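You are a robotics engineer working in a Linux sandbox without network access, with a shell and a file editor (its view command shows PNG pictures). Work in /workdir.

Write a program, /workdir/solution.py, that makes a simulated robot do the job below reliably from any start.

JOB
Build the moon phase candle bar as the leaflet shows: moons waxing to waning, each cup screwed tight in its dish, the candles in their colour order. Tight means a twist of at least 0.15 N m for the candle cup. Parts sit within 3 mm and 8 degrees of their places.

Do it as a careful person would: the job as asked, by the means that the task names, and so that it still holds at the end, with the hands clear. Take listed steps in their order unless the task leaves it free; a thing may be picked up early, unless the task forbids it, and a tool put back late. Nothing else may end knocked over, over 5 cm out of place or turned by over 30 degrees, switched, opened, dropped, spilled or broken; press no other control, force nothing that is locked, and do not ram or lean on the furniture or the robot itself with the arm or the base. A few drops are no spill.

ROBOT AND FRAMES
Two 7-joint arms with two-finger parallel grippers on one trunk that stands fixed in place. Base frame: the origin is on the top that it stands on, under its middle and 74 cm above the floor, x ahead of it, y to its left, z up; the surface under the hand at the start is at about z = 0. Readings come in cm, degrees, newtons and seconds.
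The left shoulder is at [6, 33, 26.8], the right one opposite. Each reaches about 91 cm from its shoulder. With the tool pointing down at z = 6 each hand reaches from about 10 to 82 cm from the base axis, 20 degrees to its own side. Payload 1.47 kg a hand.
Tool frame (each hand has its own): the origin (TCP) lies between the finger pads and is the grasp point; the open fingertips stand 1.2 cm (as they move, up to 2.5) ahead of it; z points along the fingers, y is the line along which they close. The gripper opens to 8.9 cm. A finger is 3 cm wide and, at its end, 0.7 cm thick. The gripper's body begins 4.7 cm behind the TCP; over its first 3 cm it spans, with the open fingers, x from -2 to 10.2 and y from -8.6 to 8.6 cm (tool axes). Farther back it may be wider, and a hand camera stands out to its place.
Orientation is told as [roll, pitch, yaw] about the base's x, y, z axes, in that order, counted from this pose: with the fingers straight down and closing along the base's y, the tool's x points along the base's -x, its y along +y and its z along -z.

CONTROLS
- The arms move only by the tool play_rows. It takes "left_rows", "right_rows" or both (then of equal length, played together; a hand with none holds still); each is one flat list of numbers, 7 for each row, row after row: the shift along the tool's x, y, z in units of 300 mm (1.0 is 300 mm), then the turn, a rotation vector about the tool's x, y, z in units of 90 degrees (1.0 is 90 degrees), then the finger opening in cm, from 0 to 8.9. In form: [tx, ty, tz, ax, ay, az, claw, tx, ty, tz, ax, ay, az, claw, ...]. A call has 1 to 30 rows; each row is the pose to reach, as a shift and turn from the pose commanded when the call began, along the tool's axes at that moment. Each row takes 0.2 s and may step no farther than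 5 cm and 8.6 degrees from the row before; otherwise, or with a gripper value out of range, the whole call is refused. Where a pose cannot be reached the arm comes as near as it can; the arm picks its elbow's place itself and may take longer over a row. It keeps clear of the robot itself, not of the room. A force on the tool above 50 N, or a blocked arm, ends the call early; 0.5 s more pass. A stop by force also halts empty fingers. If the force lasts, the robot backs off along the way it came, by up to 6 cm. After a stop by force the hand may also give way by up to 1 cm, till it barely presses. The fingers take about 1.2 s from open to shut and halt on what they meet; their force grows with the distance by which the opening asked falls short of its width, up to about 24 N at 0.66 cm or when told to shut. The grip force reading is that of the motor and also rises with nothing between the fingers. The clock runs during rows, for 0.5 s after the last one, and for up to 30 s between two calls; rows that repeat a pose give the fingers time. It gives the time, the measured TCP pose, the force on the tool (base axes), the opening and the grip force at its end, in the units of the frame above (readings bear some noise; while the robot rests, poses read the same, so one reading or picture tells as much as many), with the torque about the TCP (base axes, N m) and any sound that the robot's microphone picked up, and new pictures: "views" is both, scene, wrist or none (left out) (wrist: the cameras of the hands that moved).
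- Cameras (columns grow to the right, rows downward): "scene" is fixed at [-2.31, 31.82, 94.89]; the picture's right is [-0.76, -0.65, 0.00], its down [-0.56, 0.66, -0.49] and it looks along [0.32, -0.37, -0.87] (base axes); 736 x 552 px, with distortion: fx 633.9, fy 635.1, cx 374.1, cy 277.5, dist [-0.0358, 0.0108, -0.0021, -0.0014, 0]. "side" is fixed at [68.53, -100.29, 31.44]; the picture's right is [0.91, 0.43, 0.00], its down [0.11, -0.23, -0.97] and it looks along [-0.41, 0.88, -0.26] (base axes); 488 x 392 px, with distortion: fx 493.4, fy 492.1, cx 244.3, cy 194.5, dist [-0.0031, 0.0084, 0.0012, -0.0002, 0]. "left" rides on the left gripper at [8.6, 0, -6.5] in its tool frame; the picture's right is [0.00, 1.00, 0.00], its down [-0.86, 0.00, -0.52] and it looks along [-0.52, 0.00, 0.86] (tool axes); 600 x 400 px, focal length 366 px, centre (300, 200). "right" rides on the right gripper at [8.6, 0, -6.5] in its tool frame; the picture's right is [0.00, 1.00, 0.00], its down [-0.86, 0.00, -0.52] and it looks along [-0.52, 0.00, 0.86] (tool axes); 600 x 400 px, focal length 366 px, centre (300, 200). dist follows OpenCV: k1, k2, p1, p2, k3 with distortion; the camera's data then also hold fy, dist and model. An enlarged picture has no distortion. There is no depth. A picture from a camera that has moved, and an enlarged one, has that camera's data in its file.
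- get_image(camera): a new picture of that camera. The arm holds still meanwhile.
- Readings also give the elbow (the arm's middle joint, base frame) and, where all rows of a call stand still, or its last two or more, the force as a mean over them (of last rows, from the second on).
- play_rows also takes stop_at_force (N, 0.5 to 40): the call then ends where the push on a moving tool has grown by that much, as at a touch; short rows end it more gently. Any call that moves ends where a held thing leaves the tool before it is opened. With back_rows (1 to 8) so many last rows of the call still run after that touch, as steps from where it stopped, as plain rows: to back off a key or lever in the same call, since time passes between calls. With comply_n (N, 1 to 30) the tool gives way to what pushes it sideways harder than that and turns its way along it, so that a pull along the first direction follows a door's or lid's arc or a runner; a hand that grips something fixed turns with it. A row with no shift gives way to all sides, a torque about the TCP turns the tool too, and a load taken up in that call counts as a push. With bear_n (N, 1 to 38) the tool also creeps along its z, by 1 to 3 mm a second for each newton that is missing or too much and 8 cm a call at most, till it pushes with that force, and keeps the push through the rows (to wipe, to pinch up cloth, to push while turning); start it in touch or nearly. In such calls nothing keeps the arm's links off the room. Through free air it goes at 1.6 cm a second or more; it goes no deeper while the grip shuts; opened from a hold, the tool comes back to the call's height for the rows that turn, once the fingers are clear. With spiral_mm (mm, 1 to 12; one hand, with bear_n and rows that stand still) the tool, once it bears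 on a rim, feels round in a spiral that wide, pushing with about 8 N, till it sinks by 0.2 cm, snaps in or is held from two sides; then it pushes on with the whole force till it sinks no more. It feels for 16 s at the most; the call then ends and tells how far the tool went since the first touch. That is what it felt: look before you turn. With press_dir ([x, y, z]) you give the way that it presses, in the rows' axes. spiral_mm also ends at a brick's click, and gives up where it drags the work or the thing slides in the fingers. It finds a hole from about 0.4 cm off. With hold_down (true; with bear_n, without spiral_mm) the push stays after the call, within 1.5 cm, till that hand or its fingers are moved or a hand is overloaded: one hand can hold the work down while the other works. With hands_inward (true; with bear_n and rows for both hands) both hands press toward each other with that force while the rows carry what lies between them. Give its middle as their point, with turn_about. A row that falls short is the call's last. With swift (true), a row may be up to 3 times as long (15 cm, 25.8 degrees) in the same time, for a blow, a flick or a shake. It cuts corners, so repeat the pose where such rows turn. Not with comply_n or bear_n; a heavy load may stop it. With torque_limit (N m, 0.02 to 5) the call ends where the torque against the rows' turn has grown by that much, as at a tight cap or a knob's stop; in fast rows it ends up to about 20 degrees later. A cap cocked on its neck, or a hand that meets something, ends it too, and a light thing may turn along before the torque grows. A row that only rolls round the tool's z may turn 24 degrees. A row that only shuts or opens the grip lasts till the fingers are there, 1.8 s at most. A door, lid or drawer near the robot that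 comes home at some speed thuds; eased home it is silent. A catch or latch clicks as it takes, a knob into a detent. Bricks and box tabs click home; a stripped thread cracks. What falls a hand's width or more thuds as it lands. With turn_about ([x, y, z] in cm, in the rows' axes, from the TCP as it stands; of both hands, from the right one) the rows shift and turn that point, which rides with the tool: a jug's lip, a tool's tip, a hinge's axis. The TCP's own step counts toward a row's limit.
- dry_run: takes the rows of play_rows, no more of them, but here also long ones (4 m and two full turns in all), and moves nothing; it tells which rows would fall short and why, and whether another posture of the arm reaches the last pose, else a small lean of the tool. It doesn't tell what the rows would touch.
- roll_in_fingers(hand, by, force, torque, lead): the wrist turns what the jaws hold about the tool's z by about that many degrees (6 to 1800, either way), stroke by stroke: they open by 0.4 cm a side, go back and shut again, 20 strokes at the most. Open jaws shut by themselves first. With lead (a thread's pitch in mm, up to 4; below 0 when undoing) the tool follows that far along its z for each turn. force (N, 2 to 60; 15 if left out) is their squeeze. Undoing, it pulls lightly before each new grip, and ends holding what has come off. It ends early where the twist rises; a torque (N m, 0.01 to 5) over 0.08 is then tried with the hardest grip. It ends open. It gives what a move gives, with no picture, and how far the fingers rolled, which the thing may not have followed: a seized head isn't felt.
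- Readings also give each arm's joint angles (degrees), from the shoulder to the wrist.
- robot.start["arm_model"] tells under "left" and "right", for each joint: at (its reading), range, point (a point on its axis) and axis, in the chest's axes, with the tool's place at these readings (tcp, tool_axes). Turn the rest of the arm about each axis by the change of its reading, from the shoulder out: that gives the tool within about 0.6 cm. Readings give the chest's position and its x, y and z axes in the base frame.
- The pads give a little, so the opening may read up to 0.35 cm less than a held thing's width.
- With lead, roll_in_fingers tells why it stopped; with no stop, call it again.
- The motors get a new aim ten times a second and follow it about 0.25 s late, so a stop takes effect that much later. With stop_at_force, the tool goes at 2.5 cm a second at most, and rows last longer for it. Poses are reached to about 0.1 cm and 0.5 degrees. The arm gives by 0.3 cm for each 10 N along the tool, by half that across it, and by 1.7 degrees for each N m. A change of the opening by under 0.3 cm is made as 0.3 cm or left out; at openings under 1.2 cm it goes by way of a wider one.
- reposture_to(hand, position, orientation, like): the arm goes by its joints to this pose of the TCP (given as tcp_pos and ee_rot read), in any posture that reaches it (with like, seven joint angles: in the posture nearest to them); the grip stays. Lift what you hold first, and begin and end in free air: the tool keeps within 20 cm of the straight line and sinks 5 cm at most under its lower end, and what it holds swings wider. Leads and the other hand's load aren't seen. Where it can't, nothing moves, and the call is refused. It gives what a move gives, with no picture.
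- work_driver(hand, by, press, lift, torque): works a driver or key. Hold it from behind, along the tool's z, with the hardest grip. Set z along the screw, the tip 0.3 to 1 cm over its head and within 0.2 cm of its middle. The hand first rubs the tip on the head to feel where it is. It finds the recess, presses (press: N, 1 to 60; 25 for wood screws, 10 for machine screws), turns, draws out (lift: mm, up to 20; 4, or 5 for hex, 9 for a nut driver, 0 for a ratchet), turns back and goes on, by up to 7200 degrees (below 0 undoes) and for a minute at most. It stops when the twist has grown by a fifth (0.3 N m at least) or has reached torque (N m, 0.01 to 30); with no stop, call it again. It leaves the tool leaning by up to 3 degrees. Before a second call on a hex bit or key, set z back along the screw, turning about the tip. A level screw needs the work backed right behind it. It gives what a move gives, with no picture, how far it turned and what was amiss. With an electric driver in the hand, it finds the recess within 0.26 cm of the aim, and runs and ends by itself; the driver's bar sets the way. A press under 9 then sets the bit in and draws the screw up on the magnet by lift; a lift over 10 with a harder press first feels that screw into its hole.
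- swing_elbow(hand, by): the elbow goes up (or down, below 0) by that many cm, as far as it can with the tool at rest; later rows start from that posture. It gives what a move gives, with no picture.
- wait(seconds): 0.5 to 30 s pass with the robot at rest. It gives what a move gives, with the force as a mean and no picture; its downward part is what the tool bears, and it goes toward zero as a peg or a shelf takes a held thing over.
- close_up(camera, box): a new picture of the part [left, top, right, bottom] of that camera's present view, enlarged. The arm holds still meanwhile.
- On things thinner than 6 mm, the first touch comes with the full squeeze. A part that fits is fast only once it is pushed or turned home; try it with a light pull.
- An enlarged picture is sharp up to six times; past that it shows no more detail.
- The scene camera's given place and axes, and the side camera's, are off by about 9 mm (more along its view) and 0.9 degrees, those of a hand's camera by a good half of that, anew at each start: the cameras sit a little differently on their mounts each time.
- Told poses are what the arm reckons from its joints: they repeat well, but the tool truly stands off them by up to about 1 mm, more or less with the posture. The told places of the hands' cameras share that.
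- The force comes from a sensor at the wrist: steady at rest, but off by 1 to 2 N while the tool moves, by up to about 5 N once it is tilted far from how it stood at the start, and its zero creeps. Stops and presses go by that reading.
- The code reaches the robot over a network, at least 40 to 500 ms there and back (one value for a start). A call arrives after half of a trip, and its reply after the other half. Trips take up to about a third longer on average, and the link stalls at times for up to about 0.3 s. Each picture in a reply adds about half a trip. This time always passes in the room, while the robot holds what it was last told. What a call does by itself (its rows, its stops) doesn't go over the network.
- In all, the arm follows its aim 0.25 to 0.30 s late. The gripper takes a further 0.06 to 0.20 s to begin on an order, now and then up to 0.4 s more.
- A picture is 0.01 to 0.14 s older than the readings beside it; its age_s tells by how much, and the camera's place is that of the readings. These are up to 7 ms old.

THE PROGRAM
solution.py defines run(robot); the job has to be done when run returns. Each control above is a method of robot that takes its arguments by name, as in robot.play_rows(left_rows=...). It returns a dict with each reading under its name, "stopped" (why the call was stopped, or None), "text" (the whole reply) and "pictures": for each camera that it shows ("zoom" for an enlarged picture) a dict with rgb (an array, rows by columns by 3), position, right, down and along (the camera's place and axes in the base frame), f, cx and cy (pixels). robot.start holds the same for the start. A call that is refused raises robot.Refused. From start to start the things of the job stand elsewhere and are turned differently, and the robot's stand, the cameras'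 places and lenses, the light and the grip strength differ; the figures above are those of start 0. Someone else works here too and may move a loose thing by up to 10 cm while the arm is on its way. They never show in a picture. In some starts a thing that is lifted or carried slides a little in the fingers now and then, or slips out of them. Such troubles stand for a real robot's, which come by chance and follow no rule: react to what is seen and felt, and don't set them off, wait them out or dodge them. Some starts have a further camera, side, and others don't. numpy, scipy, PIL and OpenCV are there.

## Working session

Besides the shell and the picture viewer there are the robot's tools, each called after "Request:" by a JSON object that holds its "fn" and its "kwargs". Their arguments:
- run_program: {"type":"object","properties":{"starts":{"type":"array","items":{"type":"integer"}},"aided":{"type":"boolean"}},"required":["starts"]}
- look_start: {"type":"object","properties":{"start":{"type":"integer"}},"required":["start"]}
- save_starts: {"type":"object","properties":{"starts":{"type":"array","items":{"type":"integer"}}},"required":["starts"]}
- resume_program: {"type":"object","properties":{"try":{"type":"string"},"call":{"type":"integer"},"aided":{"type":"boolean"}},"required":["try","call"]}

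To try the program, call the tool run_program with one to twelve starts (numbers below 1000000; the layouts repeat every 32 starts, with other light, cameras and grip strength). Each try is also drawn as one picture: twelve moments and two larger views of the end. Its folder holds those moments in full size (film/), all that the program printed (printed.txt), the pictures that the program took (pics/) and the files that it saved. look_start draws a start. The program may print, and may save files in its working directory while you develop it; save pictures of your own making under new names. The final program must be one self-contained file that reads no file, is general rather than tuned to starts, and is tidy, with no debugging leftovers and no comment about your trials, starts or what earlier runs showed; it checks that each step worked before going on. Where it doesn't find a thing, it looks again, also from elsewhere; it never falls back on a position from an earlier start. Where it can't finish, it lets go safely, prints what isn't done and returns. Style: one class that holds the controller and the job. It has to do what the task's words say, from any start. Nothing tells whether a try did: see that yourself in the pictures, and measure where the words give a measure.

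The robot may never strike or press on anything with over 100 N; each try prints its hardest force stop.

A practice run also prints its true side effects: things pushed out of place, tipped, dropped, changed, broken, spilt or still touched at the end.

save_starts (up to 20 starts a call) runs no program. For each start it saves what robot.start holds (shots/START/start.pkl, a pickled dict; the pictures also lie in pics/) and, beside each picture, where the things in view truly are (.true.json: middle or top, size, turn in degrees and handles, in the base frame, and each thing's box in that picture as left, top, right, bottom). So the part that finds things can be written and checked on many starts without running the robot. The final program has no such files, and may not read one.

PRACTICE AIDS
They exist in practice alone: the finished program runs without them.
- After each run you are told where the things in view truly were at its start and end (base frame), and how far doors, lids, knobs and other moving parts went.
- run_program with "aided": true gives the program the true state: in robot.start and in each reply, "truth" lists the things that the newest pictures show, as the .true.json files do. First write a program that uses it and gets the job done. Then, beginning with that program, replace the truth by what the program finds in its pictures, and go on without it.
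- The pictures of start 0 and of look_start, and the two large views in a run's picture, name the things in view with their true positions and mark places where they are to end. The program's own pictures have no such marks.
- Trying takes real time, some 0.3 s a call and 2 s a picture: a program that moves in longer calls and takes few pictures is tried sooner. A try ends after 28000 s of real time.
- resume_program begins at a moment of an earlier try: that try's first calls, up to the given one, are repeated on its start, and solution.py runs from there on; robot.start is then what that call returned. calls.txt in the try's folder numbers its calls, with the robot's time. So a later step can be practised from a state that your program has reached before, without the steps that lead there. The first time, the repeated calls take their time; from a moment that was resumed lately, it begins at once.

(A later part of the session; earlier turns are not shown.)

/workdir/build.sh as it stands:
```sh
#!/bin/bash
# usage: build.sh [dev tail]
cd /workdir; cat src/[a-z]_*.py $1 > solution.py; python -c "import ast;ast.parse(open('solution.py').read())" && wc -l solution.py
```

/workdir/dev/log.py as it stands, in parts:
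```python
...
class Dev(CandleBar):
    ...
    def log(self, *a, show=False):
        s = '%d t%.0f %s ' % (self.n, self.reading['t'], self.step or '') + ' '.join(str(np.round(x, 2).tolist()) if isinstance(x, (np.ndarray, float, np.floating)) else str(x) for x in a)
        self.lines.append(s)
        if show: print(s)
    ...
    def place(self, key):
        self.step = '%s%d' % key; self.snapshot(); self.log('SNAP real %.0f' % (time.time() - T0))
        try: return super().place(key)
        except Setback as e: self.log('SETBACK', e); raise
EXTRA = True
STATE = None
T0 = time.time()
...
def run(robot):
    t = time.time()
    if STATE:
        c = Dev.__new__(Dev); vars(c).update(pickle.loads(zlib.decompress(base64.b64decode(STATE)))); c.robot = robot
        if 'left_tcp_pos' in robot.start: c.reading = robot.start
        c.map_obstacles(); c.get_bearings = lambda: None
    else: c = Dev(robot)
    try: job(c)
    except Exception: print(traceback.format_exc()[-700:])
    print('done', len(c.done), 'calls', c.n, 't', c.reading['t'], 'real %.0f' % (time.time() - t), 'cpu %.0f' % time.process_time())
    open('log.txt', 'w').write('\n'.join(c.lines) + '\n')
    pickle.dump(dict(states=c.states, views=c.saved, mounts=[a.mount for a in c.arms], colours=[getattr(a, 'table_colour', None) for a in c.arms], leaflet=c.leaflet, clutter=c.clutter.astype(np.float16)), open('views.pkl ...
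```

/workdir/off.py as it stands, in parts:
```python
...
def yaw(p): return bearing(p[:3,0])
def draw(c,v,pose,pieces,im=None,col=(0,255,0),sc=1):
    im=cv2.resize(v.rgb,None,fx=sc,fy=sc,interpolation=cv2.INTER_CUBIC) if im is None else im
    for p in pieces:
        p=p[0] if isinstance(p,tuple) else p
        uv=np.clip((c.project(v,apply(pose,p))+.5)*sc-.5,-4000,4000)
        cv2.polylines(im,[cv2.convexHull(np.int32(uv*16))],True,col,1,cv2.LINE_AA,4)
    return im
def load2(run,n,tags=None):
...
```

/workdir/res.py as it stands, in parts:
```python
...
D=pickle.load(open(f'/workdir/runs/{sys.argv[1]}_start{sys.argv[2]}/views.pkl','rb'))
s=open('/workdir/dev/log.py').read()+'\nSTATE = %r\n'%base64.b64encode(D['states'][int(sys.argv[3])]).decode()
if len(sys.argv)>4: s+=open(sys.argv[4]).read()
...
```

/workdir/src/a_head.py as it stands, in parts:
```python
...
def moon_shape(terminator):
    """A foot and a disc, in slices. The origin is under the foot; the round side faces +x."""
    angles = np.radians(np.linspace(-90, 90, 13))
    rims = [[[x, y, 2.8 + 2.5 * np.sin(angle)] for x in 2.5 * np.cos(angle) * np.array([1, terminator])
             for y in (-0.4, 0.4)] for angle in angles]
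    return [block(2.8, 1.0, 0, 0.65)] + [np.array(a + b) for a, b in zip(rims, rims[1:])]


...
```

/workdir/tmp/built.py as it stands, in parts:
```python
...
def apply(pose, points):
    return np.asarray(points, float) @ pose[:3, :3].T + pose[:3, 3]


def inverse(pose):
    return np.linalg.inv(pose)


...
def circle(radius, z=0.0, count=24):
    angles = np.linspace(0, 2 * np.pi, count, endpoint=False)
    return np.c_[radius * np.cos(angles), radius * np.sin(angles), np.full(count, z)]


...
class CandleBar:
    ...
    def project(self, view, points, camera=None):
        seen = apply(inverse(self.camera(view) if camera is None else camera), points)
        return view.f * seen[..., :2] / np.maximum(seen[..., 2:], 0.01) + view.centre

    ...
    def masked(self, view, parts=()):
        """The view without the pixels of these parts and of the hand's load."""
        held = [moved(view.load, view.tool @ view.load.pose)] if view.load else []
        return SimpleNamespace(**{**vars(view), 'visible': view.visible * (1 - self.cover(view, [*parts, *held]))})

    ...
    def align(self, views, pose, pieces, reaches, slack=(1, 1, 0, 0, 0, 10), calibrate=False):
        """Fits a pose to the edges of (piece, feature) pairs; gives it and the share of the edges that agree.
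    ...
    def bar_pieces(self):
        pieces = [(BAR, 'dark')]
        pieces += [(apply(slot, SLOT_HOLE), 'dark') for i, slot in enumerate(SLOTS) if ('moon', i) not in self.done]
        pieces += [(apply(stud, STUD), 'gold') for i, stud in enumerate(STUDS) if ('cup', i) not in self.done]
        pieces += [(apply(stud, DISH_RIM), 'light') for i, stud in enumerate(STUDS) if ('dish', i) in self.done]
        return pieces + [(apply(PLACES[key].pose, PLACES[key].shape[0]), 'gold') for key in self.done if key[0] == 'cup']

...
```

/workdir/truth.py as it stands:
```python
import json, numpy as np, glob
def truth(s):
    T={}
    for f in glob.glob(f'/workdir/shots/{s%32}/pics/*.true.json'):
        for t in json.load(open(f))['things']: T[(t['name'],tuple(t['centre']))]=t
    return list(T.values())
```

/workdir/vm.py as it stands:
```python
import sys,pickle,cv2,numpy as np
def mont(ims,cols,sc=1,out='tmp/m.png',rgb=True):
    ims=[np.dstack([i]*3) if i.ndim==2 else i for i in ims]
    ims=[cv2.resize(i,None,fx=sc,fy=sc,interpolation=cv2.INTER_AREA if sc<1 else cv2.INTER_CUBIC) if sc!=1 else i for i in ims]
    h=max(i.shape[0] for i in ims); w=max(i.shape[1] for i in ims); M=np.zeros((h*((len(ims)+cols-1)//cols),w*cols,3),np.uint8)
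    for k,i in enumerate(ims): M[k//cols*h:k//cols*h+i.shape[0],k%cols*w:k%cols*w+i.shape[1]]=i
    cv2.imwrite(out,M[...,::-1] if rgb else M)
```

Request:
{"fn": "run_program", "kwargs": {"starts": [0]}}

```text
start 0: the program ran to its end; ended at 25 s after 24 calls; force stops 0; side effects: none; picture: runs/024_start0/film.png
truly, at the start (base frame, cm): candle bar middle [26.5, -11.5, 1.7], turned -88.0 degrees; crescent moon middle [39.4, 4.6, 4.1], turned -85.0 degrees; half moon middle [38.5, -46.5, 4.1], turned 90.0 degrees; gibbous moon middle [38.5, 15.8, 4.1], turned -85.0 degrees; full moon middle [38.9, 10.7, 4.1], turned -85.0 degrees; gibbous moon middle [38.5, -40.6, 4.1], turned -90.0 degrees; half moon middle [39.8, 0.1, 4.1], turned 95.0 degrees; crescent moon middle [38.5, -33.6, 4.1], turned -90.0 degrees; drip dish middle [38.8, 28.7, 0.6], turned -113.0 degrees; drip dish middle [11.7, -20.6, 0.6], turned -16.0 degrees; drip dish middle [46.4, -43.7, 0.6], turned 52.0 degrees; drip dish middle [32.5, -60.0, 0.6], turned 168.0 degrees; chime candle middle [39.8, -18.8, 5.6], turned -92.0 degrees; chime candle middle [40.0, -13.6, 5.6], turned -92.0 degrees; chime candle middle [39.5, -24.0, 5.6], turned -92.0 degrees; chime candle middle [40.2, -8.4, 5.6], turned -92.0 degrees
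truly, at the end (base frame, cm): candle bar middle [26.5, -11.5, 1.7], turned -88.0 degrees; crescent moon middle [39.4, 4.6, 4.1], turned -85.0 degrees; half moon middle [38.5, -46.5, 4.1], turned 90.0 degrees; gibbous moon middle [38.5, 15.8, 4.1], turned -85.0 degrees; full moon middle [38.9, 10.7, 4.1], turned -85.0 degrees; gibbous moon middle [38.5, -40.6, 4.1], turned -90.0 degrees; half moon middle [39.8, 0.1, 4.1], turned 95.0 degrees; crescent moon middle [38.5, -33.6, 4.1], turned -90.0 degrees; drip dish middle [38.8, 28.7, 0.6], turned -113.0 degrees; drip dish middle [11.7, -20.6, 0.6], turned -16.0 degrees; drip dish middle [46.4, -43.7, 0.6], turned 52.0 degrees; drip dish middle [32.5, -60.0, 0.6], turned 168.0 degrees; chime candle middle [39.8, -18.8, 5.6], turned -92.0 degrees; chime candle middle [40.0, -13.6, 5.6], turned -92.0 degrees; chime candle middle [39.5, -24.0, 5.6], turned -92.0 degrees; chime candle middle [40.2, -8.4, 5.6], turned -92.0 degrees
read [ 0.03 -0.01  0.03] [-0.3 -0.1 -0.1]
 pic [0.12 0.08 0.05] [-0.18 -0.06 -0.01]
 pic [0.11 0.09 0.05] [-0.17 -0.06  0.02]
wait [0.02 0.02 0.04] [-0.3 -0.1 -0. ]
 pic [0.11 0.09 0.05] [-0.17 -0.06  0.02]
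rows [0.02 0.02 0.04] [-0.3 -0.1 -0. ]
 pic [0.11 0.09 0.05] [-0.17 -0.06  0.02]
read [-0.03 -0.14  0.04] [-0.1  0.1  0. ]
 pic [ 0.08 -0.12  0.03] [0.06 0.12 0.05]
 pic [ 0.08 -0.12  0.03] [0.06 0.12 0.06]
wait [-0.03 -0.13  0.03] [-0.1  0.1  0.1]
 pic [ 0.08 -0.12  0.04] [0.06 0.12 0.06]
rows [-0.02  0.01  0.04] [-0.1  0.1  0.1]
 pic [0.07 0.04 0.04] [0.06 0.12 0.08]
read [-0.03  0.03 -0.05] [-0.1  0.1  0.1]
 pic [ 0.08  0.06 -0.02] [0.05 0.11 0.07]
 pic [ 0.07  0.05 -0.03] [0.05 0.12 0.07]
wait [-0.04 -0.   -0.06] [-0.1  0.1  0.1]
 pic [ 0.07  0.05 -0.03] [0.05 0.12 0.07]
rows [-0.04 -0.   -0.06] [-0.1  0.1  0.1]
 pic [ 0.07  0.05 -0.03] [0.05 0.12 0.07]
read [ 0.04  0.05 -0.01] [-0.   0.1  0.1]
 pic [0.13 0.07 0.02] [0.07 0.09 0.1 ]
 pic [0.11 0.05 0.02] [0.06 0.09 0.08]
wait [0.02 0.03 0.01] [-0.1  0.1  0.1]
 pic [0.11 0.05 0.01] [0.06 0.1  0.09]
rows [0.02 0.02 0.01] [-0.1  0.1  0.1]
 pic [0.11 0.05 0.01] [0.06 0.1  0.09]
```

```bash
cd /workdir && cat > tmp/b.py <<'EOF'
exec(open('/workdir/off.py').read())
c,V=load2('021',0)
ims=[]
for v in V[-4:]:
    b=v.bar; im=cv2.resize(v.rgb,None,fx=1.5,fy=1.5,interpolation=cv2.INTER_CUBIC)
    P=np.c_[np.linspace(-21,21,80),np.full(80,5.6),np.full(80,2.2)]
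    Q=np.c_[np.full(20,21),np.linspace(-6,5.6,20),np.full(20,2.2)]
    for u in c.project(v,apply(b,np.vstack([P,P*[1,-6/5.6,1],Q,Q*[-1,1,1]]))): 
        if abs(u).max()<2000: cv2.circle(im,tuple(int(x) for x in (u+.5)*1.5),1,(0,255,0),-1)
    draw(c,v,b,c.bar_pieces()[1:],im,sc=1.5); ims.append(im)
    w=c.masked(v); e,ag=c.align([w],b,c.bar_pieces(),(8,4,2,2)); e=inverse(b)@e; print(v.tag,e[:2,3],yaw(e),ag)
mont(ims,2,1)
EOF
python tmp/b.py
```

```text
peer [-0.02 -0.2 ] -0.10400523195707236 0.7473118279569892
take [-0.07 -0.09] -0.13503388322241874 0.8783783783783784
take [-0.13 -0.13] -0.5932344198109349 0.8378378378378378
fit [-0.06 -0.25] -0.8545469348184853 0.7076923076923077
```

View /workdir/tmp/m.png

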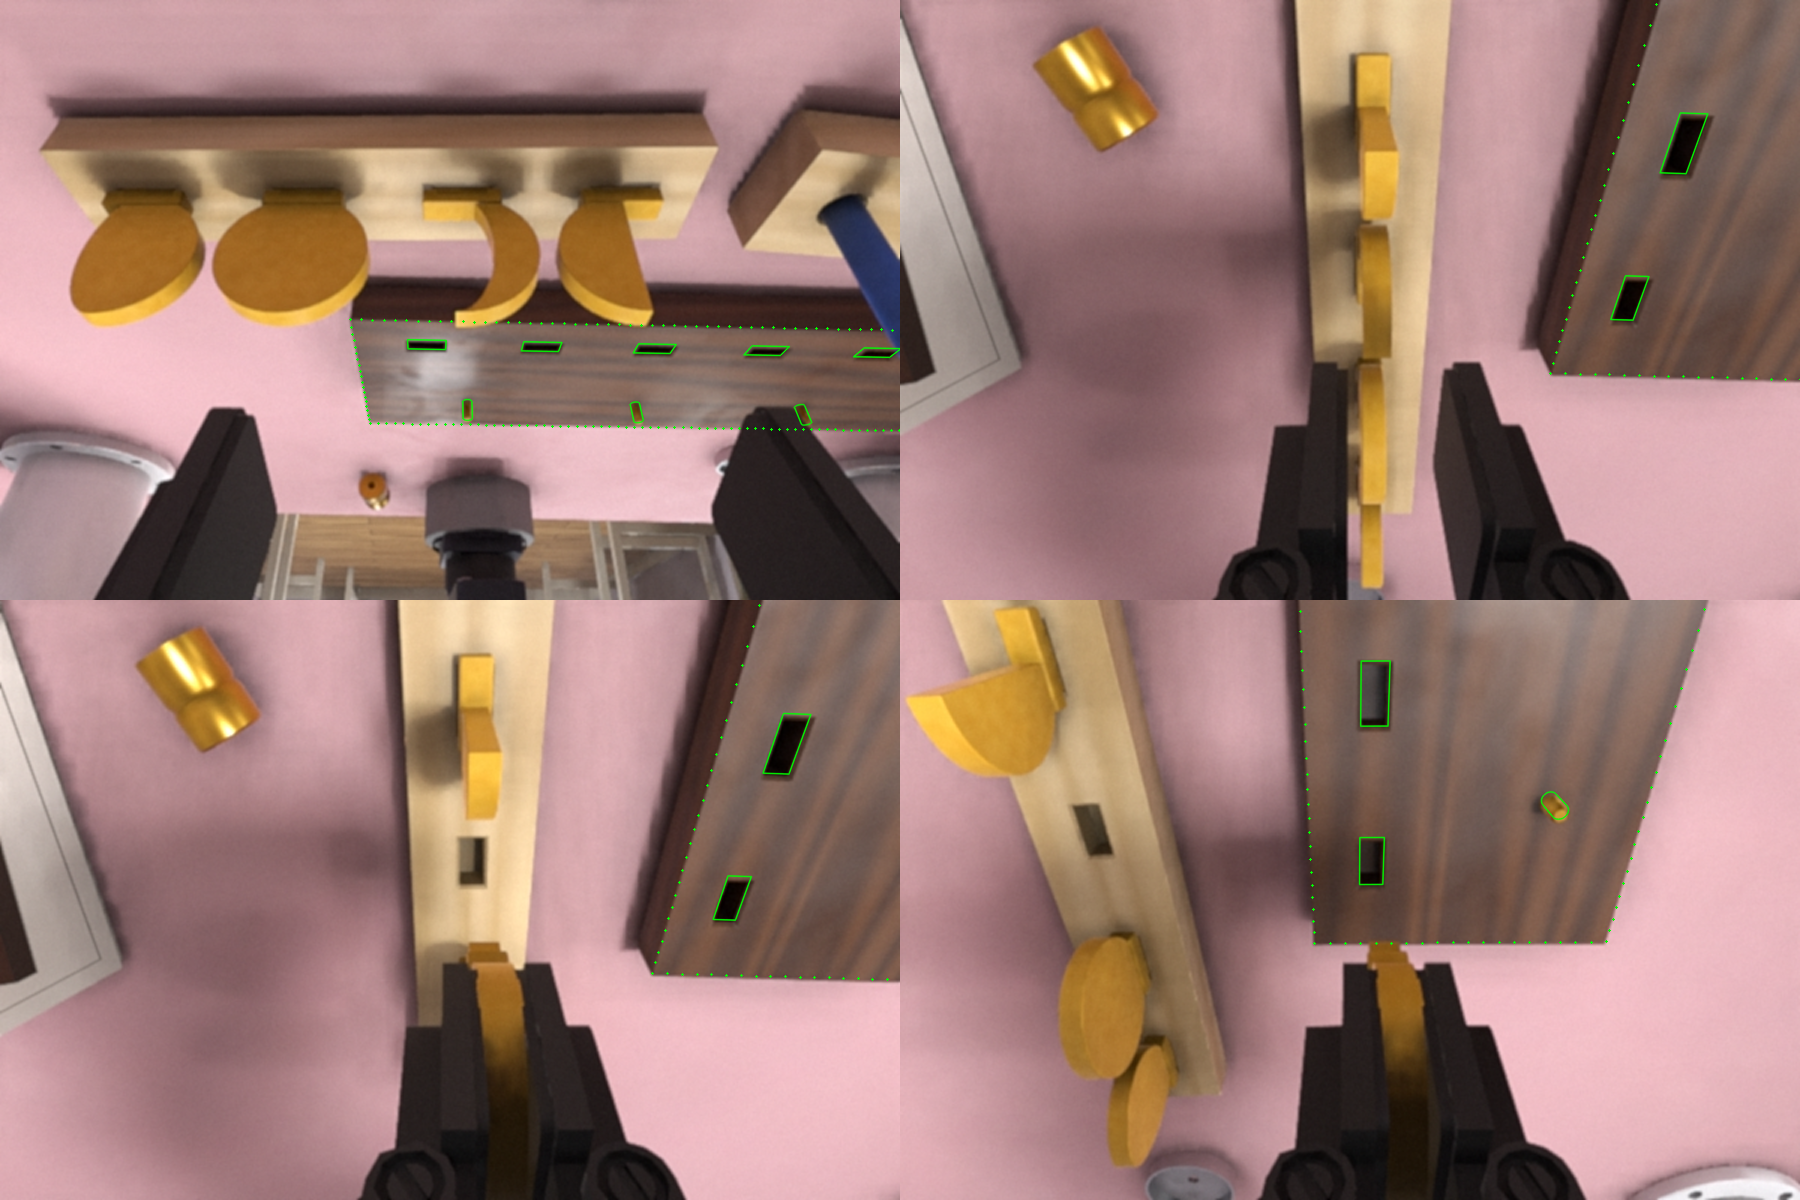

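```bash
cd /workdir && sed -i 's/block(2.8, 1.0, 0, 0.65)/block(2.8, 0.9, 0, 0.65)/' src/a_head.py && python - <<'EOF'
p='dev/log.py'; s=open(p).read()
s=s.replace("""        try: return super().place(key)
        except Setback as e: self.log('SETBACK', e); raise
""","""        if time.time() - T0 > LIMIT or sum('SETBACK' in l for l in self.lines) >= 8: raise RuntimeError('dev limit')
        try: return super().place(key)
        except Setback as e: self.log('SETBACK', e); raise
""").replace("EXTRA = True","EXTRA = True\nLIMIT = 4500")
s=s.replace("print(traceback.format_exc()[-700:])","print(traceback.format_exc()[-400:])")
open(p,'w').write(s)
EOF
./build.sh dev/log.py
```

```text
1284 solution.py
```

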